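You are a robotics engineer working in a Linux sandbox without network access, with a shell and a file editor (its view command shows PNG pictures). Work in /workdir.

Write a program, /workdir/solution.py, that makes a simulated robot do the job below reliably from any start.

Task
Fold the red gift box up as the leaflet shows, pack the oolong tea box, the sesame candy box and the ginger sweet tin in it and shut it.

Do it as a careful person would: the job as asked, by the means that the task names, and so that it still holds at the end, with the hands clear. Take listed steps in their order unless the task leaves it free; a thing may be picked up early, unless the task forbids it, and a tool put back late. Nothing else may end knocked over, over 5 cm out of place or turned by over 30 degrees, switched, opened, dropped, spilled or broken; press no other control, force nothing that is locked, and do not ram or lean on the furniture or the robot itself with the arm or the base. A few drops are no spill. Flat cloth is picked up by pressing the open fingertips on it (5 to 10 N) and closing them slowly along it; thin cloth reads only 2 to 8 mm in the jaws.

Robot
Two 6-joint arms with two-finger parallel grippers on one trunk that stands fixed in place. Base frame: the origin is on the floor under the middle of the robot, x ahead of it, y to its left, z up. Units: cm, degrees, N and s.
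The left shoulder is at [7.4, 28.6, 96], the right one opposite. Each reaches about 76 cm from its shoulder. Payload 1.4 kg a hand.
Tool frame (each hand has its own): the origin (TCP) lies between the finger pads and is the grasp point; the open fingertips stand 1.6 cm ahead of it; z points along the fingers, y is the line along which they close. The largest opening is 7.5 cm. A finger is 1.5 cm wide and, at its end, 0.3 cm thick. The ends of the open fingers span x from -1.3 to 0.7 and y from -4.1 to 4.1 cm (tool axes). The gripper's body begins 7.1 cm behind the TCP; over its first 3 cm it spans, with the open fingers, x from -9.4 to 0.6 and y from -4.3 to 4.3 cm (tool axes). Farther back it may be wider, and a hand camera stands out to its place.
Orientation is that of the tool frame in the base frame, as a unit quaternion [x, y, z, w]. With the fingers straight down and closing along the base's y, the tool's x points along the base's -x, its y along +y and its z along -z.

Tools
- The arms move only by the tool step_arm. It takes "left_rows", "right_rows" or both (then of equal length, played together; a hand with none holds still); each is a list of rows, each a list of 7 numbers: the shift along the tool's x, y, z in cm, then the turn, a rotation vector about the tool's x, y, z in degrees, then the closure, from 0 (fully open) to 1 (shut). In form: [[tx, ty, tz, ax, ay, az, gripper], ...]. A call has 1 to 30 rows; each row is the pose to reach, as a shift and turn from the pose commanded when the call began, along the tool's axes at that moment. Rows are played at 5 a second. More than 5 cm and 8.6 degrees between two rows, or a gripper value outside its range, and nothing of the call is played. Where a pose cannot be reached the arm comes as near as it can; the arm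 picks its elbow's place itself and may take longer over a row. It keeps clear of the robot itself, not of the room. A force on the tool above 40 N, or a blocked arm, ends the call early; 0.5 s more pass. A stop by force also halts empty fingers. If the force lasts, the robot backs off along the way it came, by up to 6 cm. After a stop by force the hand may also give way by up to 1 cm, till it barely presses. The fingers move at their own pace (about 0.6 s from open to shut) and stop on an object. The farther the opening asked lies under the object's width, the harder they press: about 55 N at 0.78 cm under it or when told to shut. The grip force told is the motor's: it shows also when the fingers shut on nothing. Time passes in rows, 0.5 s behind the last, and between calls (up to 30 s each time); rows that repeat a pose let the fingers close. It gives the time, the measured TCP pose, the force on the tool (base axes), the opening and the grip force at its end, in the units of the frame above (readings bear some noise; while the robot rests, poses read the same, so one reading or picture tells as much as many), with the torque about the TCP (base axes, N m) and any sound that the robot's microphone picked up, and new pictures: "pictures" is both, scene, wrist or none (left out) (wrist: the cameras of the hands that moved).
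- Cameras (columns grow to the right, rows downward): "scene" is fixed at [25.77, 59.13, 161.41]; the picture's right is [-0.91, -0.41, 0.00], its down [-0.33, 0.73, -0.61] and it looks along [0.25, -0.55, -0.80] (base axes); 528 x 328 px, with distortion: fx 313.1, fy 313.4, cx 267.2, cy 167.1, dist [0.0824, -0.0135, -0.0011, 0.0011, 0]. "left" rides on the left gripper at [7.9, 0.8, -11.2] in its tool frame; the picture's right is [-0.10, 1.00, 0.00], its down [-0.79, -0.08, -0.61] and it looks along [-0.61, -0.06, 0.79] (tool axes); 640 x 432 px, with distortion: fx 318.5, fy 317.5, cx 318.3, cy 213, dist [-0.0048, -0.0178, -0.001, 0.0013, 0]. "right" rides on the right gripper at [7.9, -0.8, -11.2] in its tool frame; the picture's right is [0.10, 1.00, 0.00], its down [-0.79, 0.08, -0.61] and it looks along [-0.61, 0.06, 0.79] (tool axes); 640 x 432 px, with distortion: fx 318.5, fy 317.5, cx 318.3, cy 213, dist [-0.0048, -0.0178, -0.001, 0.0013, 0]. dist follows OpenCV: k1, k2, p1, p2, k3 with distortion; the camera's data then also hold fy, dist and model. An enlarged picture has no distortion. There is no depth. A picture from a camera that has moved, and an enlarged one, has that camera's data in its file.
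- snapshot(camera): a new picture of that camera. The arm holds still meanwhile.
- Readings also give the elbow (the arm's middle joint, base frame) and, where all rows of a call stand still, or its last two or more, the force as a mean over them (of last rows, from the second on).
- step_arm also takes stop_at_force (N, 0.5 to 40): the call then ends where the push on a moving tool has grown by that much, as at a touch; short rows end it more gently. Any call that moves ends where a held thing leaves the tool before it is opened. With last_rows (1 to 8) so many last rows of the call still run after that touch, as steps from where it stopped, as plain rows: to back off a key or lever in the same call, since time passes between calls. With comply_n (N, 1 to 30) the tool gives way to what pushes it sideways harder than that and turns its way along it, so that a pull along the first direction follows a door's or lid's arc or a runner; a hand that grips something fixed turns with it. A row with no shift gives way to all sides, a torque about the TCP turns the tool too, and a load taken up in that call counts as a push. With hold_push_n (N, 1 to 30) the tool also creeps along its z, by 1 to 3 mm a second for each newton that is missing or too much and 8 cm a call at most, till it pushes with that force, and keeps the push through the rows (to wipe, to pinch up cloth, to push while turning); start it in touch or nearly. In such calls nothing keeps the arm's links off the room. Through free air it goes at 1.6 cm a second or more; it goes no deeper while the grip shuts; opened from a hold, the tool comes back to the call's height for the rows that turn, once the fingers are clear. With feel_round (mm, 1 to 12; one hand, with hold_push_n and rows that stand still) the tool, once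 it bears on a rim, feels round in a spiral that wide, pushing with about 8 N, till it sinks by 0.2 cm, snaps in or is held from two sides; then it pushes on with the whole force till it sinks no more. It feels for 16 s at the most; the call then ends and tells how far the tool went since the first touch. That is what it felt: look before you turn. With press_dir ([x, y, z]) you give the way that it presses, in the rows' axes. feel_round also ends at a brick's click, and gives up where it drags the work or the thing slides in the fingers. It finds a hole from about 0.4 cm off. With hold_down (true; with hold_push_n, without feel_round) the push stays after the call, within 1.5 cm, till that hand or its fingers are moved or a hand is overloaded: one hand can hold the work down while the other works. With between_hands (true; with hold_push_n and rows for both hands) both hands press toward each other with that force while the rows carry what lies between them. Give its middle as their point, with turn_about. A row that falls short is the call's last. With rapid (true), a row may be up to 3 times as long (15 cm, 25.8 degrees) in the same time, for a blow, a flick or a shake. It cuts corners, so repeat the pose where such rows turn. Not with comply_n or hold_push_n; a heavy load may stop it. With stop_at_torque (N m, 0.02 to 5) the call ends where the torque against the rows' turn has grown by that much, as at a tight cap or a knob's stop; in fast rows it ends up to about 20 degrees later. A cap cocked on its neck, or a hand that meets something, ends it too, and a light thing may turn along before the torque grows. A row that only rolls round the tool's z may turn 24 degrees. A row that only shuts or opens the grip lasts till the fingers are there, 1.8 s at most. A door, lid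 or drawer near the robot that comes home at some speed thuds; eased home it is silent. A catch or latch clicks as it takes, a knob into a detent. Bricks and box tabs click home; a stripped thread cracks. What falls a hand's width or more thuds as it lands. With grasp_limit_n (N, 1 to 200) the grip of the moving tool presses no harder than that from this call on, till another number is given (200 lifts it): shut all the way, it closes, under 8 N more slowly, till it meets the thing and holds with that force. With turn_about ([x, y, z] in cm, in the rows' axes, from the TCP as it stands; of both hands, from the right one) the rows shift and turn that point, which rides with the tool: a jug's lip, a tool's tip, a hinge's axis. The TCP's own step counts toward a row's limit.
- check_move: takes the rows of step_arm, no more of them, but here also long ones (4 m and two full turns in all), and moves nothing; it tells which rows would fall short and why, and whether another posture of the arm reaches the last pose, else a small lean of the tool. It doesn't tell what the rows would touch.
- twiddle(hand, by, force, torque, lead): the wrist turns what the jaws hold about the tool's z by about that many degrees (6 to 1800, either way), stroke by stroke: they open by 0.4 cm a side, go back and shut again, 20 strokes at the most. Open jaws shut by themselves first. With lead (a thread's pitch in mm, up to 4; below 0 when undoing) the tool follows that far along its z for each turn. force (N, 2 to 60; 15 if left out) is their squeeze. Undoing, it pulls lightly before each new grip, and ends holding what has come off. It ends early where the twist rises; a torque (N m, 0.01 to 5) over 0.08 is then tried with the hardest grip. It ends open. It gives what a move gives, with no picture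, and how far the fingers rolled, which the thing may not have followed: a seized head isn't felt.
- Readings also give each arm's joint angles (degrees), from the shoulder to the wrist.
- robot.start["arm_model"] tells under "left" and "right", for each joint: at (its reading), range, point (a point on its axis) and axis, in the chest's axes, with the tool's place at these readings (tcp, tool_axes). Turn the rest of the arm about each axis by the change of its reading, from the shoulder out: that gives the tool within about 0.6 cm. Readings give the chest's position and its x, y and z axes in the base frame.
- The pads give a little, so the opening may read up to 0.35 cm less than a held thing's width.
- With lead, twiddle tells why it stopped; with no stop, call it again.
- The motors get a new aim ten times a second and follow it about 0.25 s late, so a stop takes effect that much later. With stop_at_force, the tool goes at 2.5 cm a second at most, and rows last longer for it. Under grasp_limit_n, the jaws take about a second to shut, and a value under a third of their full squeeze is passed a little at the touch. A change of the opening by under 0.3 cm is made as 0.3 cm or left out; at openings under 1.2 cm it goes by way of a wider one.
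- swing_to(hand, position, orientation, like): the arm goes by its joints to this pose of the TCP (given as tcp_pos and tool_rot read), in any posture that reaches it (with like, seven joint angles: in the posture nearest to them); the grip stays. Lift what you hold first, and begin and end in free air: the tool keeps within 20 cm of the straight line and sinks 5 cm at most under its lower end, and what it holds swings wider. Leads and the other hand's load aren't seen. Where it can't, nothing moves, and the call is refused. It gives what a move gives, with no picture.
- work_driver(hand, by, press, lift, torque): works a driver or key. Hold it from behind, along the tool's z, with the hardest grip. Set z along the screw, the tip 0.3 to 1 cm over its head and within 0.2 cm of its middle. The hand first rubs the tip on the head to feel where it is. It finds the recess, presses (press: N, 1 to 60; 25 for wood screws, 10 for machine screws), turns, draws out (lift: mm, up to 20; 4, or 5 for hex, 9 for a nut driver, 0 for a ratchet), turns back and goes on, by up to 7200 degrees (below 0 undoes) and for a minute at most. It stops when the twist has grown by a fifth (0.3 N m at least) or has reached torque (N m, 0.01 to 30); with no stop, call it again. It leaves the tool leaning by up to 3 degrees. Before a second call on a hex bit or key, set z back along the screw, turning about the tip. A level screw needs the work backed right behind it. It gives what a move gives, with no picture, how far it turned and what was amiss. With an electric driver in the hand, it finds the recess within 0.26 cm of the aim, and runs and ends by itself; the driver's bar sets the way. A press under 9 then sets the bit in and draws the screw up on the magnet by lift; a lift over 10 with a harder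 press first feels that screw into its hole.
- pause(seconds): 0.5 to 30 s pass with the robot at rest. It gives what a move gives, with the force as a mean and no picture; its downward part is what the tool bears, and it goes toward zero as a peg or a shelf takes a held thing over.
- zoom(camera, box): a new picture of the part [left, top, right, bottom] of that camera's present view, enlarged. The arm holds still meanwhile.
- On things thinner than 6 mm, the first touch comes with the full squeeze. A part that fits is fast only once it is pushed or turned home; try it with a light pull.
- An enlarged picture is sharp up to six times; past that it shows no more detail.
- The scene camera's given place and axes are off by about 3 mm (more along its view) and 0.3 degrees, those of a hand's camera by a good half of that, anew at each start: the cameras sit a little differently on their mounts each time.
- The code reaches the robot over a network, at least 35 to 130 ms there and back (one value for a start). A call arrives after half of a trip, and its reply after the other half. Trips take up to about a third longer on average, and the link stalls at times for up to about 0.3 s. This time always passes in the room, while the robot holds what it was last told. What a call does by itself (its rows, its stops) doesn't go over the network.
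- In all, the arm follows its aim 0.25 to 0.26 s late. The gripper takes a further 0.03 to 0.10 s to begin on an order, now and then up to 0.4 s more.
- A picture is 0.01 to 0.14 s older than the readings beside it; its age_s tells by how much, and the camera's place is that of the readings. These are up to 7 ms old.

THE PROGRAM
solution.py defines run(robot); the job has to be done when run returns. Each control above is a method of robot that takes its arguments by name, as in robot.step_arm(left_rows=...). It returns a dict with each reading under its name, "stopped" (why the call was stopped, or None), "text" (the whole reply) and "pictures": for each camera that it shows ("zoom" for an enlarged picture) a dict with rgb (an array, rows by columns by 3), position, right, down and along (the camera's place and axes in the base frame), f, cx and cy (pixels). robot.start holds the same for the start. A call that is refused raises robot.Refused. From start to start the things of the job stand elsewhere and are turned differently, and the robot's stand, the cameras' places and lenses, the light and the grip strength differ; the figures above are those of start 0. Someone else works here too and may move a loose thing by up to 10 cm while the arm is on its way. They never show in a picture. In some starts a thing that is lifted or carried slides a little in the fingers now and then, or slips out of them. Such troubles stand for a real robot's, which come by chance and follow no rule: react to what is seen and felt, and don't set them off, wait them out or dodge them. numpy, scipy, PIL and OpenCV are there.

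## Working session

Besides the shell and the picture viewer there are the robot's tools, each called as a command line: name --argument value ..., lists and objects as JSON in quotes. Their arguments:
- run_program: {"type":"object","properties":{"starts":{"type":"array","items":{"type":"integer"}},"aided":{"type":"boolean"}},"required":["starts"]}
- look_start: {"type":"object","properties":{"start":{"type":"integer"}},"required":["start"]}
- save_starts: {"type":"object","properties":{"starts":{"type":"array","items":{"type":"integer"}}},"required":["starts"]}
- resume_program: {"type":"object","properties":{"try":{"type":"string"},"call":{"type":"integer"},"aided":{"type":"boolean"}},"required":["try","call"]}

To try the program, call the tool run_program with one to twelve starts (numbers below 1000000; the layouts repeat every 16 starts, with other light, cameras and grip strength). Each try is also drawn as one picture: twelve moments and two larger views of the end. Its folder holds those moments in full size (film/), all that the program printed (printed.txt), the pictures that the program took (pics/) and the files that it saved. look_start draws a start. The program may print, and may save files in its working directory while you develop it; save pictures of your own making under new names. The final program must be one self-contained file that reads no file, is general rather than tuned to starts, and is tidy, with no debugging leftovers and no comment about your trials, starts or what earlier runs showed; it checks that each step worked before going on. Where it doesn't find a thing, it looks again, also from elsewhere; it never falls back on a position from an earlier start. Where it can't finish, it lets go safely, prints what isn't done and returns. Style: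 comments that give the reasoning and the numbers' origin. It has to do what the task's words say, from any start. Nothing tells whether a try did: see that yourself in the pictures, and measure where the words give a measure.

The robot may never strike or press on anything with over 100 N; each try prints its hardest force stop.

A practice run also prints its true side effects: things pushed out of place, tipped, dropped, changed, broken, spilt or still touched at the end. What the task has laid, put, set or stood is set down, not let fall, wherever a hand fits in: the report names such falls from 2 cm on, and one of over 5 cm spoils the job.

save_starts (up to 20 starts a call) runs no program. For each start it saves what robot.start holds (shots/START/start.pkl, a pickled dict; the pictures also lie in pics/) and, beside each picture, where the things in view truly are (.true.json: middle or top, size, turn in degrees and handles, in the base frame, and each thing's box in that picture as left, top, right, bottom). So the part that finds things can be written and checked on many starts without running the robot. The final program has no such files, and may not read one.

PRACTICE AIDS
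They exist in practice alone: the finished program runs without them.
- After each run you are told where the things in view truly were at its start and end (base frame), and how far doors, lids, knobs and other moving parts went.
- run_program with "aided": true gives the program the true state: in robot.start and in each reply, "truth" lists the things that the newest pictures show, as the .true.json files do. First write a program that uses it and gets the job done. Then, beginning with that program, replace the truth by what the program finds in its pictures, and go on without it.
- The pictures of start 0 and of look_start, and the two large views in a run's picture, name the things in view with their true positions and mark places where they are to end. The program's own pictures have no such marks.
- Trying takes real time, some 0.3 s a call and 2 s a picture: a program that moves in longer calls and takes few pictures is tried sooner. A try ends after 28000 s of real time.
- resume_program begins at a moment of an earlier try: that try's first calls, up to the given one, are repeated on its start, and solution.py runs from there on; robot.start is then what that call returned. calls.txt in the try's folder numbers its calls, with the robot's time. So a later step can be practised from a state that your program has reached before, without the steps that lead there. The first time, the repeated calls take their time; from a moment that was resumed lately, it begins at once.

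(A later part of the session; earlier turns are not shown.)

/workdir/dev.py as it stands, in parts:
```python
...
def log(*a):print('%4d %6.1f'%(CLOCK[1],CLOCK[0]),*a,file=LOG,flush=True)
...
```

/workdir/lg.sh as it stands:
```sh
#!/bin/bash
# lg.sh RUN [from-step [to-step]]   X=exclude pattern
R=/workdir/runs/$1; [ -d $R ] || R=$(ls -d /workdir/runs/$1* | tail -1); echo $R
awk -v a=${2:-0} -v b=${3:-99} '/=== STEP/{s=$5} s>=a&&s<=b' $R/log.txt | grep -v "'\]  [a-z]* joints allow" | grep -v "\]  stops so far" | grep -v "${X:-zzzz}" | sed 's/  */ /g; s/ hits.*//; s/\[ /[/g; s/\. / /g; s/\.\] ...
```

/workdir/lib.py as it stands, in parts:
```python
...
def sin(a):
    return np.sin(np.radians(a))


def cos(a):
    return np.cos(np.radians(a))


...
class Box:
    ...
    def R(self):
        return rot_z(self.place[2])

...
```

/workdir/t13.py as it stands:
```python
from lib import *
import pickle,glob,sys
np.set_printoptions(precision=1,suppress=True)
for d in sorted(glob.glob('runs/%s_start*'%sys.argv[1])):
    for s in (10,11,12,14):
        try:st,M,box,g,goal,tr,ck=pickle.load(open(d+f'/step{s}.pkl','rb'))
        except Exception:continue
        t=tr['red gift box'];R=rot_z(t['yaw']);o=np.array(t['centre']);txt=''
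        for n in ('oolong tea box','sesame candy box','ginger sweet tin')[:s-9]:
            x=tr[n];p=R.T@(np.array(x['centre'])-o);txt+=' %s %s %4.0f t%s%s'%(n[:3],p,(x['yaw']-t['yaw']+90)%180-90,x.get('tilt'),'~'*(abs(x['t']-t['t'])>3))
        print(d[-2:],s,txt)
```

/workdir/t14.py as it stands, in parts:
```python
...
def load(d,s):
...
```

```bash
cd /workdir; python3 t13.py 088 2>&1 | cut -c1-200; python3 pic.py 3 600 088_start113 1147 1168 1181; cat dev.py | head -80
```

```text
00 10  ool [-1.1  3.3  1.3]   -1 t0
00 11  ool [-1.2  4.   1.3]    0 t0 ses [-2.4 -2.6  1.1]    0 t0
00 12  ool [-1.2  3.9  1.3]    0 t0 ses [-2.4 -2.7  1.1]    0 t0 gin [ 5.1 -2.1  1.1]  -83 t0
00 14  ool [-1.1  3.9  1.3]    0 t0 ses [-2.4 -2.6  1.1]    0 t0 gin [ 5.1 -2.   1.1]  -83 t0
01 10  ool [-1.1  3.4  1.3]    0 t0
01 11  ool [-1.   3.5  1.3]    0 t0 ses [-2.6 -2.5  1.1]    1 t0
01 12  ool [-1.1  3.8  1.3]    2 t0 ses [-2.6 -2.5  1.1]    1 t0 gin [ 5.6 -2.2  1.1]  -80 t0
01 14  ool [-1.   3.6  1.3]    1 t0 ses [-2.6 -2.6  1.1]    1 t0 gin [ 5.6 -2.3  1.1]  -80 t0
02 10  ool [-1.2  3.4  1.3]    1 t0
02 11  ool [-0.9  3.9  1.3]    0 t0 ses [-1.1 -2.7  1.1]    3 t0
02 12  ool [-0.8  3.7  1.3]    2 t0 ses [-1.2 -2.8  1.1]    3 t0 gin [ 5.5 -1.9  2.1]  -83 t27
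02 14  ool [-0.9  3.8  1.3]    1 t0 ses [-1.3 -2.6  1.1]    2 t0~ gin [ 5.5 -1.9  2.1]  -82 t26
03 10  ool [-1.1  3.3  1.3]    0 t180
03 11  ool [-1.3  3.6  1.3]   -1 t180 ses [-2.9 -2.6  1.1]    1 t0
03 12  ool [-1.3  3.7  1.3]    2 t180 ses [-2.9 -2.6  1.1]    1 t0 gin [ 4.9 -2.2  1.1]  -74 t0
03 14  ool [-1.2  3.7  1.3]    2 t180 ses [-2.9 -2.7  1.1]    1 t0 gin [ 4.9 -2.2  1.1]  -74 t0
05 10  ool [-0.9  3.5  1.3]   -2 t0
05 11  ool [-1.   3.8  1.3]   -1 t0 ses [-2.7 -2.4  1.1]    3 t0
05 12  ool [-1.   3.7  1.3]    2 t0 ses [-2.7 -2.5  1.1]    3 t0 gin [ 5.  -2.3  1.1]   78 t0
05 14  ool [-0.8  3.8  1.3]    1 t0 ses [-2.8 -2.5  1.1]    2 t0 gin [ 5.  -2.4  1.1]   77 t0
06 10  ool [-0.9  3.3  1.3]    0 t0
06 11  ool [-1.   3.5  1.3]   -1 t0 ses [-3.3 -2.6  1.1]    0 t0
06 12  ool [-1.1  3.8  1.3]    2 t0 ses [-3.2 -2.6  1.1]    0 t0 gin [ 4.8 -2.3  1.1]   66 t0
06 14  ool [-1.   3.8  1.2]    1 t0 ses [-3.4 -2.6  1. ]    0 t0 gin [ 4.8 -2.2  1. ]   65 t0~
09 10  ool [-0.8  3.   1.3]    0 t0
09 11  ool [-0.9  3.6  1.3]   -2 t0 ses [-2.7 -2.6  1.1]   -1 t0
09 12  ool [-1.   3.9  1.3]    1 t0 ses [-2.6 -2.7  1.1]   -1 t0 gin [ 5.1 -2.1  1.1]   81 t0
09 14  ool [-0.9  3.8  1.3]    0 t0 ses [-2.8 -2.6  1.1]   -1 t0 gin [ 5.  -2.1  1.1]   80 t0~
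11 10  ool [-1.   3.   1.3]    0 t0
11 11  ool [-1.1  3.6  1.3]    0 t0 ses [-3.  -2.8  1.1]    1 t0
11 12  ool [-1.3  3.8  1.3]    2 t0 ses [-3.2 -2.7  1.1]    0 t0 gin [ 4.5 -2.4  1.1]  -90 t0
11 14  ool [-1.2  3.7  1.3]    2 t0 ses [-3.2 -2.9  1.1]    1 t0 gin [ 4.5 -2.3  1.1]  -90 t0
12 10  ool [-0.9  3.5  1.3]    0 t0
12 11  ool [-1.   3.8  1.3]   -1 t0 ses [-2.7 -2.4  1.1]    2 t0
12 12  ool [-1.   3.6  1.3]    3 t0 ses [-2.7 -2.5  1.1]    2 t0 gin [ 5.1 -2.3  1.1]  -84 t0
12 14  ool [-0.9  3.6  1.3]    3 t0 ses [-2.7 -2.4  1.1]    2 t0 gin [ 5.  -2.3  1.1]  -84 t0
13 10  ool [-1.   3.4  1.3]   -1 t0
13 11  ool [-1.   3.8  1.3]   -1 t0 ses [-2.5 -2.5  1.1]    1 t0
13 12  ool [-1.   3.9  1.3]    0 t0 ses [-2.5 -2.6  1.1]    1 t0 gin [ 4.7 -2.2  2. ]  -50 t23
13 14  ool [-1.1  3.9  1.3]    0 t0 ses [-2.7 -2.4  1.1]    0 t0~ gin [ 4.6 -2.1  2. ]  -52 t23~
14 10  ool [-1.   3.3  1.3]    0 t0
14 11  ool [-1.1  3.9  1.3]    0 t0 ses [-2.7 -2.8  1.1]    1 t0
14 12  ool [-1.   3.8  1.3]    0 t0 ses [-2.7 -2.9  1.1]    0 t0 gin [ 4.5 -2.3  2. ]   77 t23
14 14  ool [-1.   3.8  1.3]    0 t0 ses [-2.7 -2.9  1.1]    0 t0 gin [ 4.6 -2.2  2. ]   77 t23

# ================= practice appendix (MODE='truth'|'vision', RESUME=(run,step index), STOP=step index)
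import pickle,sys,os,time,copy,traceback
MODE=globals().get('MODE','vision');RESUME=globals().get('RESUME');STOP=globals().get('STOP',99);FILM=globals().get('FILM',0)
np.set_printoptions(precision=1,suppress=True,linewidth=200)
LOG=open('log.txt','w');REC=open('rec.pkl','wb');TRUTH={};LASTPIC=[0];CLOCK=[0,0]
def log(*a):print('%4d %6.1f'%(CLOCK[1],CLOCK[0]),*a,file=LOG,flush=True)
def short(k):return k.replace('left ','L').replace('right ','R').replace(' wall','').replace(' ','')
def where(skip=('<genexpr>','go','move','track','play','see','look','approach','travel','<lambda>','measure','park','call','back_off','wait','where','<listcomp>','<dictcomp>')):
    f=sys._getframe(1)
    while f.f_code.co_name in skip or f.f_code.co_name.startswith('d_'):f=f.f_back
    return f'{f.f_code.co_name}:{f.f_lineno}'
class Spy:
    def __init__(s,r):s.r=r;s.start=r.start;s.Refused=r.Refused;s.note(r.start)
    def note(s,r):
        CLOCK[0]=r.get('t',CLOCK[0])
        for t in r.get('truth') or []:TRUTH[t['name'].replace('red gift box ','')]=dict(t,t=CLOCK[0],n=CLOCK[1])
    def __getattr__(s,k):
        def call(**kw):
            try:r=getattr(s.r,k)(**kw)
            except s.Refused as e:log('REFUSED',where(),k,str(e)[:300]);raise
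            CLOCK[1]+=1;s.note(r)
            extra=[l for l in r['text'].split('\n') if l.strip() and not re.match(r'(t:|left_|right_|chest|scene|left:|right:|zoom|truth|It is shown|pic|left joints allow|right joints allow|stops so far)',l)]
            if k=='step_arm' and (r['stopped'] or extra):log('  !',where(),[h[0] for h in kw if 'rows' in h],r['stopped'] or '',' | '.join(extra)[:230])
            return r
        return call
def true_box(b):
    t=TRUTH['red gift box'];return Box([*t['centre'][:2],b.box.place[2]+wrap(t['yaw']-b.box.place[2])],{k:TRUTH[k]['now'] if k in TRUTH else b.box.angles[k] for k in HINGES})
def meta(v):return dict({k:x for k,x in v.picture.items() if k!='rgb'},hash=int(v.picture['rgb'].sum(dtype=np.int64)),shape=v.picture['rgb'].shape,pivot=v.pivot,prior=v.prior,doubt=v.doubt,gains=v.gains)
_vi=View.__init__
def d_vi(s,picture,gains,*a,**k):_vi(s,picture,gains,*a,**k);s.gains=gains
View.__init__=d_vi
_follow=follow;BOT=[None]
BIAS=[np.zeros(3)]
def follow(box,views,hinges,moved):
    try:d_follow(box,views,hinges,moved)
    except (Bumped,Stuck):raise
    except Exception:log('DEVBUG',traceback.format_exc()[-700:])
def d_follow(box,views,hinges,moved):
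    b=BOT[0];prior=box.copy();w=where(skip=('follow','see','approach','measure','<lambda>'));T=None
    def old():return [k for k in HINGES if k not in TRUTH or TRUTH[k]['t']<CLOCK[0]-1.5]
    if TRUTH:
        if TRUTH['red gift box']['t']<CLOCK[0]-1.5 or any(k in hinges or abs(prior.angles[k])>3 and k not in LOCKED for k in old()):b.view('scene')
        T=true_box(b)
    stale=old() if T else []
    pickle.dump(dict(kind='box',mode=MODE,n=CLOCK[1],where=w,prior=(prior.place,prior.angles),hinges=hinges,moved=moved,views=[meta(v) for v in views],truth=T and (T.place,T.angles),stale=stale,
                     tilt=T and TRUTH['red gift box'].get('tilt'),q={h:b.joints(h) for h in END},closure=dict(b.closure)),REC);REC.flush()
    if MODE=='truth':
        box.place=T.place;box.angles.update({k:T.angles[k] for k in HINGES if k not in stale})
        for v in views[1:]:register(box,v)
    else:_follow(box,views,hinges,moved)
    txt=' '.join('%s=%.0f%s'%(short(k),box.angles[k],'' if MODE=='truth' or not T else '(%s%.0f)'%('~'*(k in stale),T.angles[k]))+'~'*(k in stale and MODE=='truth') for k in HINGES
                 if k in hinges or T and abs(T.angles[k]-box.angles[k])>3.5 and k not in stale or abs(box.angles[k]-prior.angles[k])>3.5)
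    log('see',w,box.place,('err %s'%(box.place-T.place-BIAS[0]) if MODE!='truth' else '')+(' tilt %s'%TRUTH['red gift box'].get('tilt'))*bool(TRUTH['red gift box'].get('tilt')) if T else '',txt,'hits',[v.hits for v in views])
    if MODE=='hybrid':
        e={k:box.angles[k]-T.angles[k] for k in HINGES if k not in stale}
        for h in END:
            if h+' inner wall' in e:e[h+' inner wall']+=e.pop(h+' wall top',0)
        bad=[k for k in e if abs(e[k])>(12 if 'inner' in k or 'tuck' in k or 'top' in k else 8)];far=np.abs((box.place-T.place-BIAS[0])/(1.3,1.3,4)).max()>1
        if bad or far:
            log('MISS',w,'place'*bool(far),*['%s %.0f(%.0f)'%(short(k),box.angles[k],T.angles[k]) for k in bad])
            box.angles.update({k:T.angles[k] for k in HINGES if k not in stale})
            if far:box.place=T.place+BIAS[0]
            for v in views[1:]:v.error=v.prior.copy();register(box,v)
LOCKED=[k for k in HINGES if 'ear' in k or 'top' in k or 'inner' in k or 'outer' in k]
_fb=find_blank
def find_blank(b):
    ok=_fb(b);log('blank',ok,b.box and b.box.place,true_box(b).place if TRUTH and b.box else '','tray',b.tray,'edge',b.edge)
    if MODE=='truth':b.box.place=true_box(b).place
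    elif TRUTH and ok:BIAS[0]=np.clip(b.box.place-true_box(b).place,-1,1)
    return ok
_fi=fit_item
def fit_item(item,view,**k):
    before=item.place.copy();ok=_fi(item,view,**k);t=TRUTH.get(item.name)
    pickle.dump(dict(kind='item',n=CLOCK[1],name=item.name,prior=before,views=[meta(view)],truth=t),REC);REC.flush()
    log('item',where(skip=('fit_item',)),item.name[:6],ok,item.place,'moved',item.place-before,t and (t['centre'],t['yaw'],t.get('tilt')));return ok
_learn=Bot.learn
def d_learn(b,hand,view):
    _learn(b,hand,view);d=view.error-view.prior
    if view.hits<=30 or np.abs(d[:3]).max()>.7:log('  learn',where(),hand,'hits',view.hits,d)
```

View /workdir/v.png

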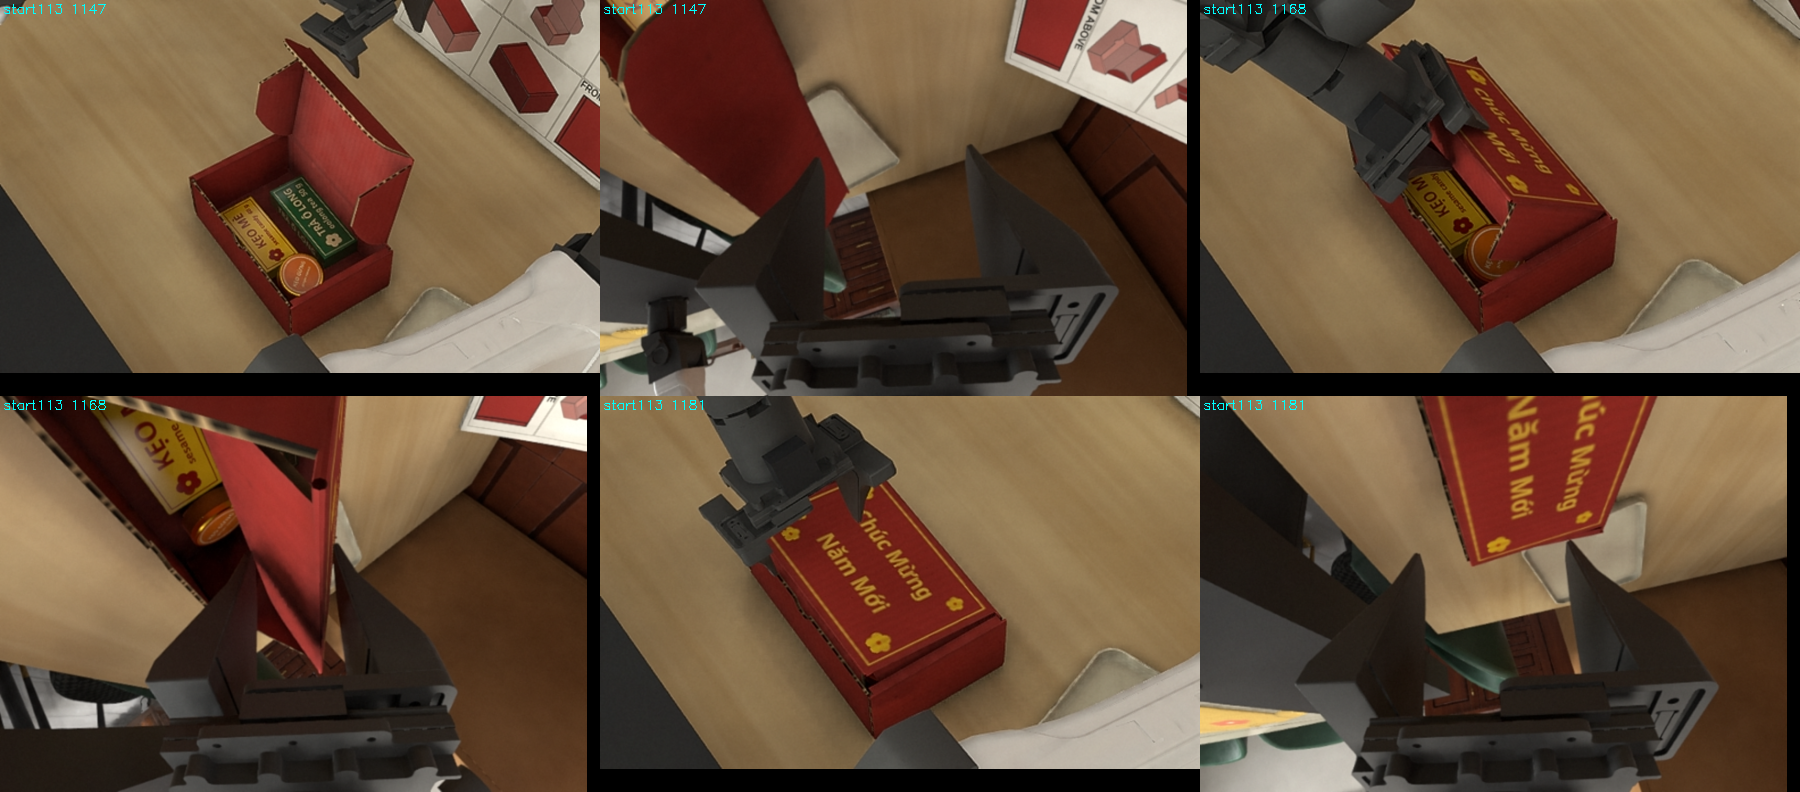

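```bash
cd /workdir; cat > t25.py <<'EOF'
import glob,re,numpy as np
for d in sorted(glob.glob('runs/08[678]_start*')):
    L=[l for l in open(d+'/log.txt') if 'close_lid' in l or 'see shut' in l]
    if not L:continue
    out=[];k=0
    for l in L:
        m=re.search(r'go close_lid:\d+ l tip \[(.*?)\] goal \[(.*?)\].* w ([\d.]+) g (\d+)',l)
        if m:
            t,g=[np.array(x.split(),float) for x in m.groups()[:2]];w=float(m.group(3))
            if 7<=k<=11:out.append('%4.1f/%4.1f'%(t[1]-g[1],t[2]-g[2]))
            k+=1
        elif ' see ' in l:
            out.append(' '.join(re.findall(r'(?:lid|tuckflap)=(-?\d+\(~?-?\d+\))',l.replace('lidwing','')))+'|')
            if 'shut' in l:break
    print(d[-3:],*out)
EOF
python3 t25.py
```

```text
t76 -24(-23) 50(49)|  0.8/ 0.1  0.5/-0.1  1.2/ 0.1 -0.1/ 0.1 -0.8/ 0.0 57(56) 113(115)| 85(92) 91(88)|
t78 -24(-22) 52(51)|  0.8/ 0.4  0.5/ 0.0  1.1/ 0.2 -0.1/ 0.3 -2.1/-0.5 63(55) 102(118)| 117(92) 62(88)|
t79 -20(-18) 58(56)|  0.8/ 0.1  0.4/-0.2  0.8/ 0.0  0.2/ 0.1 -0.6/-0.1 56(56) 114(113)| 86(91) 90(88)|
t80 -15(-13) 53(52)|  0.9/ 0.5  0.3/-0.1  0.4/ 0.2 -0.9/-0.2 -0.9/-0.2 58(56) 102(121)| 106(92) 66(88)|
t81 -30(-29) 67(67)|  0.7/ 0.0  0.4/-0.2  1.2/ 0.0  1.0/ 0.4  0.4/ 0.5 54(54) 114(122)| 83(83) 89(96)|
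t85 -14(-12) 56(55)|  0.9/ 0.5 -0.2/-0.6  0.0/-0.7  0.0/-0.8  0.6/-0.2 63(57) 98(114)| 105(92) 69(88)|
t87 -18(-17) 59(58)|  0.8/ 0.2  0.5/-0.3  0.8/ 0.1  0.2/ 0.2 -0.3/ 0.0 59(55) 98(112)| 84(91) 89(88)|
t88 -19(-17) 55(54)|  0.8/ 0.2  0.5/ 0.0  0.9/ 0.2  0.1/ 0.2 -1.0/-0.1 58(56) 113(113)| 91(92) 84(88)|
t91 -29(-27) 49(47)|  0.8/ 0.2  0.3/-0.2  1.1/ 0.0  0.8/ 0.4 -0.5/ 0.2 61(56) 111(113)| 87(92) 87(88)|
t92 -4(-2) 64(63)|  0.9/ 0.3  0.5/-0.6  0.1/-0.4  0.5/ 0.1 -0.2/-0.4 57(54) 113(120)| 117(92) 90(88)|
t93 -20(-19) 54(53)| -1.4/-2.7 -1.4/-2.8 -0.8/-2.4 -0.7/-1.8 -0.7/-1.3 62(54) 101(122)| 78(92) 105(88)| 82(92) 106(88)| 81(91) 90(88)| 81(91) 89(88)| 81(91) 89(88)| 81(91) 89(88)| 82(91) 88(88)| 83(91) 89(88)| 82(91) 89(88)| 81(91) 88(88)|
t94 -18(-16) 56(57)|  1.1/ 0.6  0.5/ 0.0  0.6/ 0.2 -0.8/-0.1 -1.0/-0.1 60(57) 112(113)| 105(92) 76(88)|
t95 -20(-19) 57(56)|  0.8/ 0.2  0.5/-0.1  1.1/ 0.1  0.1/ 0.1 -0.6/-0.6 59(58) 110(110)| 87(92) 88(88)|
t96 -20(-18) 51(53)|  0.9/ 0.1  0.6/ 0.0  1.1/ 0.1  0.1/ 0.2 -0.7/ 0.0 58(55) 98(116)| 78(92) 94(88)| 85(92) 89(88)| 86(91) 88(88)| 86(91) 89(88)|
t97 -23(-22) 59(57)|  0.8/ 0.1  0.5/-0.2  1.1/ 0.1  0.1/ 0.2 -0.6/ 0.0 55(54) 114(123)| 83(92) 90(88)| 84(92) 88(88)| 79(91) 90(88)| 81(91) 90(88)| 81(91) 90(88)| 85(92) 88(88)| 80(92) 90(88)| 80(92) 90(88)| 80(92) 89(88)| 79(92) 89(88)|
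t98 -4(-2) 51(47)|  0.6/ 0.5  0.3/-1.5  0.4/-1.1  0.8/-0.4  0.3/-0.2 59(57) 114(119)| 103(92) 90(88)|
100 -11(-9) 53(48)|  1.0/ 0.3  0.4/-0.3 -0.1/-0.4  0.1/-0.5  0.6/ 0.0 58(56) 114(116)| 128(91) 50(88)|
101 -13(-11) 48(47)|  0.8/ 0.8 -0.1/-0.1 -0.4/-0.7  0.2/-0.8  0.6/-0.4 58(56) 102(119)| 131(92) 19(88)|
102 -18(-17) 58(58)|  0.9/ 0.5  0.6/ 0.1  0.5/ 0.1 -0.9/-0.5 -0.3/-0.7 63(55) 103(124)| 108(92) 63(88)|
103 -23(-22) 57(57)|  0.8/ 0.1  0.4/-0.2  1.1/ 0.1  0.3/ 0.3 -0.9/-0.2 55(53) 101(121)| 87(92) 89(88)|
105 -18(-17) 54(51)|  1.0/ 0.2  0.5/-0.2  0.6/ 0.0  0.1/ 0.2 -0.5/-0.2 59(56) 101(117)| 111(92) 87(88)|
106 -23(-20) 57(54)|  0.7/ 0.0  0.5/-0.1  1.0/ 0.0  0.5/ 0.3 -0.4/ 0.1 63(55) 100(112)| 95(91) 77(88)|
109 -2(-2) 52(53)|  0.7/ 0.3  0.4/-0.3 -0.1/-0.2  0.0/-0.3 -0.2/-0.4 63(59) 98(109)| 91(92) 85(88)|
111 -19(-18) 54(53)|  1.0/ 0.2  0.6/-0.2  0.8/ 0.0  0.3/ 0.2 -0.9/-0.3 56(54) 114(113)| 87(92) 90(88)|
112 -18(-16) 50(48)|  1.0/ 0.3  0.4/ 0.0  0.7/ 0.2 -0.5/ 0.0 -0.6/ 0.0 63(56) 104(115)| 86(91) 89(88)|
113 -12(-11) 54(54)|  0.6/ 0.6 -0.2/-1.7 -0.2/-2.0  0.3/-1.2  0.5/-0.3 46(45) 124(138)| 85(83) 88(96)|
114 -55(-50) 66(86)| -54(-44) 56(52)| -32(-30) 60(59)|  0.3/ 0.7 -0.3/ 0.3 -0.7/-0.2 -0.6/-0.4  0.1/-0.1 62(56) 97(110)| 87(91) 88(88)|
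```

```bash
cd /workdir; for d in runs/086_start81 runs/088_start1*; do echo -n "${d: -3} "; grep -E "go (press_lid|close_lid)" $d/log.txt | grep -E "tip \[[ -.0-9]* [5-7](\.[0-9])? *\]" | tail -3 | sed -E 's/.*tip (\[[^]]*\]).* F (\[[^]]*\]).*/\1\2/' | tr -s ' '| tr '\n' ' '; python3 - <<EOF
import pickle
f=open('$d/rec.pkl','rb');R=[]
while f.peek(1):R.append(pickle.load(f))
for x in R:
    if x['kind']=='box' and x['where'].startswith(('close_lid','shut')):
        a=x['truth'][1];print(' W',*['%.0f%s'%(a[h+' lid wing'],'~'*(h+' lid wing' in x['stale'])) for h in ('left','right')],end='')
print()
EOF
done; grep -o "red gift box lid turns[^;]*" runs/088_start113/*.txt | head -2; ls runs/088_start113
```

```text
t81 [-0.1 -6.6 7.6][-2. -3.7 9.2] [-0.1 -6.4 7.7][-2.1 -6.7 15. ] [-0. -6.6 7.5][-3.4 -6.6 21. ]  W 92 90 W 92 90 W 92~ 90
100 [-0.2 -7.1 7.3][-0.8 -1.7 2.5] [-0.3 -7.2 6.5][-0.5 -1.9 1.9] [-0.4 -7.5 6.2][-1.2 -3.4 10.3]  W 92 91 W 92 91 W 92 91
101 [-0.1 -7.1 6.9][ 0.5 -0.1 1.3] [-0.2 -7.2 6.3][-0.8 -3.7 4.6] [-0.2 -7.2 6.2][-1.8 -3.9 12.5]  W 91 90 W 91 90 W 91 90
102 [-0.3 -7.3 6.8][ 0.8 -0.5 1.4] [-0.3 -7.3 6.4][-1.9 -4.2 6.8] [-0.3 -7.4 6.3][-2.6 -5.3 15.3]  W 92 91 W 92 91 W 92 91
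103 [-0.2 -7.1 6.6][-0.9 0.2 2.6] [-0.3 -7.1 6.2][-2.5 -2. 6.3] [-0.3 -7.2 6.1][-2.9 -4.2 14.2]  W 90 90 W 90 90 W 90 90
105 [-0.2 -6.8 6.8][-0.1 -1.4 2.1] [-0.1 -6.9 6.2][-1.2 -1.2 4. ] [-0.1 -6.9 6.2][-0.2 -2.3 11.7]  W 92 92 W 92 92 W 92 92
106 [-0.2 -7.1 7.2][0.5 0.8 2.4] [-0.2 -7.2 6.5][-0.2 -1.6 2.4] [-0.2 -7.5 6.2][-0.8 -1.7 8.8]  W 91 91 W 91 91 W 91 91
109 [-0.3 -6.2 7.8][-1.3 -0.3 2.1] [-0.2 -7. 6.3][-0.7 -1.7 1.7] [-0.2 -7.1 6.1][-1.5 -4.4 11.5]  W 91 95 W 91 95 W 91 95
111 [-0.4 -7.4 6.8][ 0.2 -0.2 0.6] [-0.4 -7.4 6.2][-0.3 -4.4 5. ] [-0.4 -7.4 6.2][-2.8 -4.6 12.5]  W 91 91 W 91 91 W 91 91
112 [-0.2 -7.2 7.2][-0.6 -1.5 2.6] [-0.2 -7.4 6.3][-0.3 -0.2 1.8] [-0.2 -7.4 6.2][-0.4 -2. 10.2]  W 90 92 W 90 92 W 90 92
113 [-0.3 -7.1 6.5][ 0.6 -1. 3.6] [-0.3 -7.1 6.5][-3.5 -6.3 15.9] [-0.3 -7.2 6.4][-3.9 -7.1 22.4]  W 91 91 W 90 91 W 90 91
114 [-0.3 -6.7 7.9][-0.7 -3.4 1.5] [-0.2 -6.9 7.1][ 0.2 -1.2 2.6] [-0.2 -7. 6.4][-0.4 -2.3 2.4]  W 90 94 W 90 93 W 90 93 W 90 93 W 90 93
115 
calls.txt
film
film.png
hash.pkl
log.txt
pics
printed.txt
rec.pkl
solution.py
step0.pkl
step1.pkl
step10.pkl
step11.pkl
step12.pkl
step13.pkl
step14.pkl
step15.pkl
step2.pkl
step3.pkl
step4.pkl
step5.pkl
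step6.pkl
step7.pkl
step8.pkl
step9.pkl
```

```bash
cd /workdir; for s in 102 113 114 111 101; do echo == $s; N=200 W=170 X="zzzz" ./lg.sh 088_start$s 10 13 | grep -E "item (set_down|lies)|let_item_go:25(0[0-9]|1[0-9])|slide| ! |STEP" | cut -c1-150 | awk '!/let_item_go/ || (++k%4==2)'; done
```

```text
== 102
755  === STEP 10 pack sesame candy box real 2578
778  item set_down:2516 sesame True [39 16.4 83.7 -127.9] moved [-0.5 -0.4 -0 5.1] ([38.9, 16.5, 84.3], -134.0, 15)
785  go let_item_go:2503 r tip [-3.8 -2.3 1.6] goal [-4.1 -2.3 1.5] F [-0.3 0.2 0.4] w 4.52 g 8
787  go let_item_go:2506 r tip [-2.2 -0.3 9.2] goal [-4.1 -0.8 11.4] F [6.8 1.2 -0.9] w 5.52 g 0
795  item lies_in_box:2554 sesame True [39.5 19.3 74.3 -133.3] moved [-1.9 -1 0 0.5] ([38.9, 19.4, 75.2], -134.0, 0)
796  go slide_item:2589 r tip [-0.1 -0.5 10.9] goal [0.6 -0.2 10.9] F [6.2 1 -0.4] w 6.00 g 0
797  go slide_item:2590 r tip [-1.4 -0.6 7.5] goal [-1.5 -0.5 7.4] F [-2.5 -0.7 -0.7] w 6.00 g 0
798  go slide_item:2590 r tip [-0.8 -1.4 3.7] goal [-1.5 -1.5 4.9] F [6.3 0.5 -0.6] w 6.00 g 0
799  go slide_item:2590 r tip [-1.7 -2.5 4 ] goal [-1.5 -2.6 3.6] F [0.9 0.5 0.4] w 6.00 g 0
800  go slide_item:2590 r tip [-2.1 -2.8 2.9] goal [-1.5 -2.6 1.4] F [7.4 -0.1 0.3] w 6.00 g 0
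801  go slide_item:2591 r tip [-1.5 -2.7 1.6] goal [-1.5 -2.6 1.4] F [-0.7 0.3 1.2] w 4.56 g 8
803  go let_item_go:2503 r tip [-3.6 -2.3 1.7] goal [-3.5 -2.3 1.4] F [-3.3 -0.6 -1.5] w 4.56 g 9
810  item lies_in_box:2554 sesame True [41.6 20.1 74.3 -136.1] moved [-1.5 -0.5 0 0.8] ([40.9, 20.3, 75.2], -136.0, 0)
811  go slide_item:2589 r tip [0.9 -0.2 10.8] goal [1.5 0.2 10.4] F [-6.2 -1.5 1.2] w 6.16 g 0
812  go slide_item:2590 r tip [0 -0.3 6.9] goal [-2 -0.5 7.4] F [-3 -0 -0.3] w 6.16 g 0
813  go slide_item:2590 r tip [-0.1 -1.2 3.3] goal [-2 -1.5 4.9] F [5.9 0.5 1.4] w 6.16 g 0
814  go slide_item:2590 r tip [-0.6 -1.7 3.6] goal [-2 -2.5 3.6] F [-1.3 0.7 5.8] w 6.16 g 0
815  ! slide_item:2590 ['r'] the right forearm leant on something, up to 8 N
815  go slide_item:2590 r tip [-1.5 -2.4 3.6] goal [-2 -2.5 1.4] F [3.4 1.5 8.3] w 6.16 g 0
816  ! slide_item:2591 ['r'] the right forearm leant on something, up to 8 N
816  go slide_item:2591 r tip [-2.2 -3.2 1.5] goal [-2 -2.5 1.4] F [-1.4 0.9 0.7] w 4.56 g 11
818  go let_item_go:2503 r tip [-1.4 -2.6 1.5] goal [-3.5 -2.3 1.4] F [-7.3 -1.2 1.6] w 4.56 g 10
825  item lies_in_box:2554 sesame True [42.8 18.4 74.3 -140.3] moved [-1.6 -1.1 0 -3.5] ([41.9, 18.7, 75.2], -135.0, 0)
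826  go slide_item:2589 r tip [1 -0.6 10.3] goal [1.5 -0.1 10.6] F [8.3 0.7 -1 ] w 6.16 g 0
827  go slide_item:2590 r tip [-0.4 -0.3 7.1] goal [-1.6 -0.5 7.4] F [-4 -0.2 -2.5] w 6.16 g 0
828  go slide_item:2590 r tip [-0.4 -1.2 3.4] goal [-1.6 -1.4 4.9] F [4.9 0.9 0.4] w 6.16 g 0
829  go slide_item:2590 r tip [-0.7 -1.7 3.6] goal [-1.6 -2.3 3.6] F [5.2 1.1 4.3] w 6.16 g 0
830  go slide_item:2590 r tip [-1.2 -2.8 1.7] goal [-1.6 -2.3 1.4] F [-3.1 -0.1 2.5] w 6.16 g 0
831  ! slide_item:2591 ['r'] the right forearm leant on something, up to 4 N
831  go slide_item:2591 r tip [-1.8 -2.4 1.3] goal [-1.6 -2.3 1.4] F [1.2 -0.5 2.8] w 4.56 g 10
833  go let_item_go:2503 r tip [-1.4 -2.3 1.3] goal [-3.5 -2.3 1.4] F [6.3 -0.4 2.9] w 4.58 g 10
835  === STEP 11 pack ginger sweet tin real 2728
854  item set_down:2516 ginger True [37.9 11.7 84.7 -137.6] moved [-0.5 -0.8 0.1 0 ] ([37.4, 12.1, 85.7], 144.0, 5)
861  go let_item_go:2503 r tip [4.7 -1.9 1.8] goal [4.7 -1.9 1.4] F [-1.4 -0.2 2.7] w 4.86 g 10
868  item lies_in_box:2554 ginger True [40.4 13.4 74.3 -136.7] moved [1.2 1.7 0 0 ] ([38.6, 12.1, 76.2], 140.0, 27)
868  === STEP 12 check_packing [<<run_path>.Item object at 0x7f56a5ed9940>, <<run_path>.Item object at 0x7f56a5ecac10>, <<run_path>.Item object at 0x7
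873  item lies_in_box:2554 oolong True [48.9 13 74.3 -135.1] moved [1.6 0 0 1.5] ([47.0, 12.3, 75.4], -135.0, 0)
878  item lies_in_box:2554 sesame True [46.1 18 74.3 -139.6] moved [0.6 -0.1 0 -3 ] ([42.9, 17.4, 75.2], -134.0, 0)
878  === STEP 13 fold_wing left real 2805
== 113
965  === STEP 10 pack sesame candy box real 2946
984  item set_down:2516 sesame True [40.2 15 84.4 -118.1] moved [-0.2 -0.2 0.1 3.7] ([41.0, 15.1, 84.7], 59.0, 5)
990  go let_item_go:2503 r tip [-3.7 -2.3 1.7] goal [-3.7 -2.3 1.4] F [-5.1 2.9 2.6] w 4.32 g 12
998  item lies_in_box:2554 sesame True [40.2 15.8 74.3 -123.7] moved [-0.7 -0.4 0 0 ] ([40.8, 16.1, 75.2], 57.0, 0)
998  === STEP 11 pack ginger sweet tin real 3013
1016  item set_down:2516 ginger True [35.8 7.2 85 -123.7] moved [-0.9 -1.2 0.5 0 ] ([37.1, 8.1, 85.4], 17.0, 11)
1022  go let_item_go:2503 r tip [4.1 -2 1.9] goal [4.1 -1.9 1.4] F [2.6 -0.2 4.3] w 4.94 g 6
1029  item lies_in_box:2554 ginger True [37.3 9.9 74.3 -121.4] moved [0.4 2.2 0 0 ] ([37.8, 9.3, 76.1], 8.0, 23)
1029  === STEP 12 check_packing [<<run_path>.Item object at 0x7f03c9f2d940>, <<run_path>.Item object at 0x7f03c9f1ec10>, <<run_path>.Item object at 0x
1034  item lies_in_box:2554 oolong True [44.8 9 74.3 -121.5] moved [0.3 -2.1 0 0 ] ([46.0, 10.9, 75.4], 58.0, 0)
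1039  item lies_in_box:2554 sesame True [40.9 15.9 74.3 -121.5] moved [-0.4 0.3 0 0 ] ([41.2, 15.6, 75.2], 59.0, 0)
1039  === STEP 13 fold_wing left real 3078
== 114
776  === STEP 10 pack sesame candy box real 2581
797  item set_down:2516 sesame True [39.9 15.4 84.3 -114.3] moved [-0.4 -0.2 0.2 7 ] ([40.3, 14.9, 85.2], -121.0, 4)
803  go let_item_go:2503 r tip [-3.8 -2.2 1.3] goal [-3.9 -2.3 1.4] F [2.8 -0.3 -0.5] w 4.33 g 12
810  item lies_in_box:2554 sesame True [40.1 15.7 74.3 -122.5] moved [-1.2 -0.8 0 0 ] ([40.0, 15.5, 75.2], -121.0, 0)
811  go slide_item:2589 r tip [-1.9 -1.2 11.2] goal [-2.9 -1.5 12.4] F [-2.5 -1 0.1] w 6.01 g 0
812  go slide_item:2590 r tip [-2.2 -0.9 7.4] goal [-2.2 -0.5 7.4] F [-3.8 0.3 1.2] w 6.01 g 0
813  go slide_item:2590 r tip [-2.3 -1.7 5.2] goal [-2.2 -1.5 4.9] F [-2.6 -0.2 1 ] w 6.01 g 0
814  go slide_item:2590 r tip [-2.8 -2.3 4.3] goal [-2.2 -2.5 3.6] F [-1.3 0.9 1.8] w 6.01 g 0
815  go slide_item:2590 r tip [-2.8 -2.4 2.6] goal [-2.2 -2.5 1.4] F [-3.5 0.8 2.4] w 6.01 g 0
816  go slide_item:2591 r tip [-2.3 -2.6 1.1] goal [-2.2 -2.5 1.4] F [0.9 -0.6 2 ] w 4.52 g 10
818  go let_item_go:2503 r tip [-2.7 -2.5 1.1] goal [-3.5 -2.3 1.4] F [-3.4 0.7 2.2] w 4.52 g 9
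825  item lies_in_box:2554 sesame True [40.8 15.3 74.3 -125.1] moved [-1.5 -1.1 0 -0.7] ([40.9, 15.3, 75.2], -125.0, 0)
826  go slide_item:2589 r tip [-1.2 -1.2 10.3] goal [-2.5 -1.5 12.4] F [6.5 -0.4 -1.2] w 6.20 g 0
827  go slide_item:2590 r tip [-1.6 -0.8 7 ] goal [-1.7 -0.5 7.4] F [6.6 -2 0.2] w 5.89 g 0
828  go slide_item:2590 r tip [-1.7 -1.8 5.1] goal [-1.7 -1.5 4.9] F [6.2 -1 0.7] w 5.89 g 0
829  go slide_item:2590 r tip [-2.4 -2.5 4.3] goal [-1.7 -2.5 3.6] F [1.4 -0.3 1.5] w 5.89 g 0
830  go slide_item:2590 r tip [-1.6 -2.6 1.3] goal [-1.7 -2.5 1.4] F [-3 1.2 2.5] w 5.89 g 0
831  go slide_item:2591 r tip [-1.5 -2.5 1.2] goal [-1.7 -2.5 1.4] F [-1.1 0.4 1.5] w 4.56 g 10
833  go let_item_go:2503 r tip [-3.1 -2.3 1.1] goal [-3.5 -2.3 1.4] F [3.8 0.1 0.5] w 4.56 g 10
840  item lies_in_box:2554 sesame True [42.8 16.3 74.3 -128.4] moved [-0.8 -0.4 0 -3 ] ([42.6, 16.2, 75.2], -125.0, 0)
840  === STEP 11 pack ginger sweet tin real 2707
861  item set_down:2516 ginger True [38 7.9 85.1 -125.4] moved [-0.8 -1.1 0.5 0 ] ([38.5, 8.1, 85.9], -49.0, 4)
868  go let_item_go:2503 r tip [3.9 -2 1.6] goal [4.3 -1.9 1.4] F [-2.5 0.1 0.6] w 4.88 g 7
875  item lies_in_box:2554 ginger True [39.3 10.7 74.3 -126.1] moved [0.3 1.5 0 0 ] ([39.2, 10.1, 76.1], -49.0, 23)
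875  === STEP 12 check_packing [<<run_path>.Item object at 0x7f31f5f2d940>, <<run_path>.Item object at 0x7f31f5f1ec10>, <<run_path>.Item object at 0x7
880  item lies_in_box:2554 oolong True [47.3 12 74.3 -123.1] moved [0.6 0 0 3 ] ([47.4, 11.0, 75.4], -126.0, 0)
885  item lies_in_box:2554 sesame True [43.4 16.9 74.3 -126 ] moved [-0.6 0.2 0 0 ] ([43.0, 16.3, 75.2], -126.0, 0)
885  === STEP 13 fold_wing left real 2782
== 111
636  === STEP 10 pack sesame candy box real 2191
655  item set_down:2516 sesame True [40.9 15 84.3 -122 ] moved [-0 -0 0 0.7] ([41.2, 14.7, 85.0], 59.0, 5)
661  go let_item_go:2503 r tip [-3.7 -2.4 1.7] goal [-3.6 -2.3 1.4] F [-2.7 0.7 1.2] w 4.31 g 12
669  item lies_in_box:2554 sesame True [40.7 16 74.3 -127.5] moved [-0.3 0.1 0 -3.3] ([40.4, 15.8, 75.2], 58.0, 0)
669  === STEP 11 pack ginger sweet tin real 2257
691  item set_down:2516 ginger True [35.9 7.2 85.2 -123.1] moved [-1 -0.9 0.4 0 ] ([37.0, 7.8, 85.9], -33.0, 4)
702  go let_item_go:2503 r tip [4.4 -2.2 1.7] goal [4.3 -1.9 1.4] F [3.8 -1.8 2 ] w 4.90 g 10
709  item lies_in_box:2554 ginger True [37 9.3 74.3 -121.1] moved [0.1 1.7 0 0 ] ([37.3, 8.7, 75.2], -30.0, 0)
709  === STEP 12 check_packing [<<run_path>.Item object at 0x7f087e0d9940>, <<run_path>.Item object at 0x7f087e0cac10>, <<run_path>.Item object at 0x7
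714  item lies_in_box:2554 oolong True [45.7 11.3 74.3 -118.8] moved [1.4 0.3 0 2.3] ([45.5, 10.6, 75.4], 62.0, 0)
719  item lies_in_box:2554 sesame True [41.2 15.4 74.3 -124.9] moved [0.1 -0.1 0 -3.7] ([40.8, 15.5, 75.2], 60.0, 0)
719  === STEP 13 fold_wing left real 2341
== 101
729  === STEP 10 pack sesame candy box real 2210
750  item set_down:2516 sesame True [39.8 14.7 83.9 -114.7] moved [-0.7 -0.3 -0.2 7.6] ([40.3, 14.8, 84.9], 59.0, 7)
756  go let_item_go:2503 r tip [-4 -2.3 1.6] goal [-4.1 -2.3 1.7] F [-3.8 1.6 0.1] w 4.32 g 12
764  item lies_in_box:2554 sesame True [39.4 15.5 74.3 -121.8] moved [-0.9 -0.5 0 1.5] ([39.7, 15.9, 75.2], 58.0, 0)
764  === STEP 11 pack ginger sweet tin real 2282
784  item set_down:2516 ginger True [36.3 7.7 84.9 -123.2] moved [-0.3 -0.3 0.2 0 ] ([36.5, 7.7, 86.0], -23.0, 4)
790  go let_item_go:2503 r tip [5 -2.1 1.4] goal [5.2 -1.9 1.4] F [-1.2 0.4 1.9] w 4.88 g 9
797  item lies_in_box:2554 ginger True [35.5 9 74.3 -122.7] moved [-0.4 0.9 0 0 ] ([35.6, 8.7, 75.2], -23.0, 0)
797  === STEP 12 check_packing [<<run_path>.Item object at 0x7fd743129940>, <<run_path>.Item object at 0x7fd74311ac10>, <<run_path>.Item object at 0x7
802  item lies_in_box:2554 oolong True [44.7 11.3 74.3 -123 ] moved [1.2 -0.1 0 0 ] ([44.3, 11.1, 75.4], 59.0, 0)
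807  item lies_in_box:2554 sesame True [39.1 13.9 74.3 -124.5] moved [-1.5 -2 0 -1.5] ([39.8, 15.8, 75.2], 58.0, 0)
807  === STEP 13 fold_wing left real 2344
```

```bash
cd /workdir; for s in 100 101 102 103 105 106 109 111 112 113 114; do echo -n "$s "; N=400 W=170 X="zzzz" ./lg.sh 088_start$s 9 12 | grep -E "see (set_down|look_in)|let_item_go:2503|STEP" | python3 -c "
import sys,re,numpy as np
out=[];p=None;t=None
for l in sys.stdin:
    if 'STEP' in l:out.append('|');p=None
    elif 'let_item_go' in l:t=re.search(r'tip \[(.*?)\]',l).group(1).split()[0]
    else:
        q=np.array(re.search(r'\[(.*?)\]',l).group(1).split(),float)
        if 'look_in' in l and p is not None and t:
            a=np.radians(p[2]);d=q-p;out.append('tip %s box dX %.1f dY %.1f dyaw %.0f'%(t,d[0]*np.cos(a)+d[1]*np.sin(a),-d[0]*np.sin(a)+d[1]*np.cos(a),d[2]));t=None
        p=q
print(*out)"; done
```

```text
100 | tip -1.7 box dX 0.0 dY 0.1 dyaw 0 | tip -3.7 box dX -0.7 dY 0.4 dyaw -2 tip -3.2 box dX -0.2 dY 0.3 dyaw -1 | tip 4.9 box dX -0.0 dY 0.2 dyaw 1 |
101 | tip -2 box dX -0.0 dY 0.2 dyaw -0 | tip -4 box dX -0.6 dY 0.3 dyaw -1 | tip 5 box dX -0.0 dY 0.2 dyaw 0 |
102 103 | tip -2.1 box dX -0.1 dY 0.2 dyaw -0 | tip -3.8 box dX -0.3 dY 0.3 dyaw -0 | tip 4.6 box dX 0.0 dY 0.1 dyaw 1 |
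105 | tip -1.4 box dX -0.0 dY 0.2 dyaw 0 | tip -4.3 box dX -0.4 dY 0.5 dyaw -2 | tip 4.9 box dX 0.2 dY 0.6 dyaw 2 |
106 | tip -2 box dX -0.1 dY 0.1 dyaw 0 | tip -4 box dX -0.1 dY 0.2 dyaw -0 | tip 4.6 box dX 0.0 dY 0.1 dyaw 0 |
109 | tip -1.8 box dX -0.1 dY -0.1 dyaw 0 | tip -3.6 box dX -0.3 dY 0.1 dyaw -1 | tip 4.7 box dX -0.1 dY 0.3 dyaw 1 |
111 | tip -1.5 box dX 0.1 dY 0.1 dyaw 0 | tip -3.7 box dX -0.4 dY 0.6 dyaw -2 | tip 4.4 box dX -0.1 dY 0.4 dyaw 2 |
112 | tip -1.4 box dX -0.0 dY 0.2 dyaw -0 | tip -3.8 box dX -0.6 dY 0.7 dyaw -2 | tip 4.8 box dX 0.0 dY 0.5 dyaw 2 |
113 | tip -1.6 box dX -0.1 dY 0.2 dyaw -0 | tip -3.7 box dX -0.7 dY 0.4 dyaw -2 | tip 4.1 box dX 0.2 dY 0.7 dyaw 2 |
114 | tip -1.7 box dX -0.2 dY 0.5 dyaw -1 | tip -3.8 box dX -1.1 dY 1.1 dyaw -1 tip -2.7 box dX -0.3 dY 0.7 dyaw -2 tip -3.1 box dX -1.0 dY 0.8 dyaw -1 | tip 3.9 box dX -0.2 dY 0.3 dyaw -1 |Traceback (most recent call last):
  File "<string>", line 6, in <module>
    elif 'let_item_go' in l:t=re.search(r'tip \[(.*?)\]',l).group(1).split()[0]
                              ^^^^^^^^^^^^^^^^^^^^^^^^^^^^^^^^^^^
AttributeError: 'NoneType' object has no attribute 'group'
```

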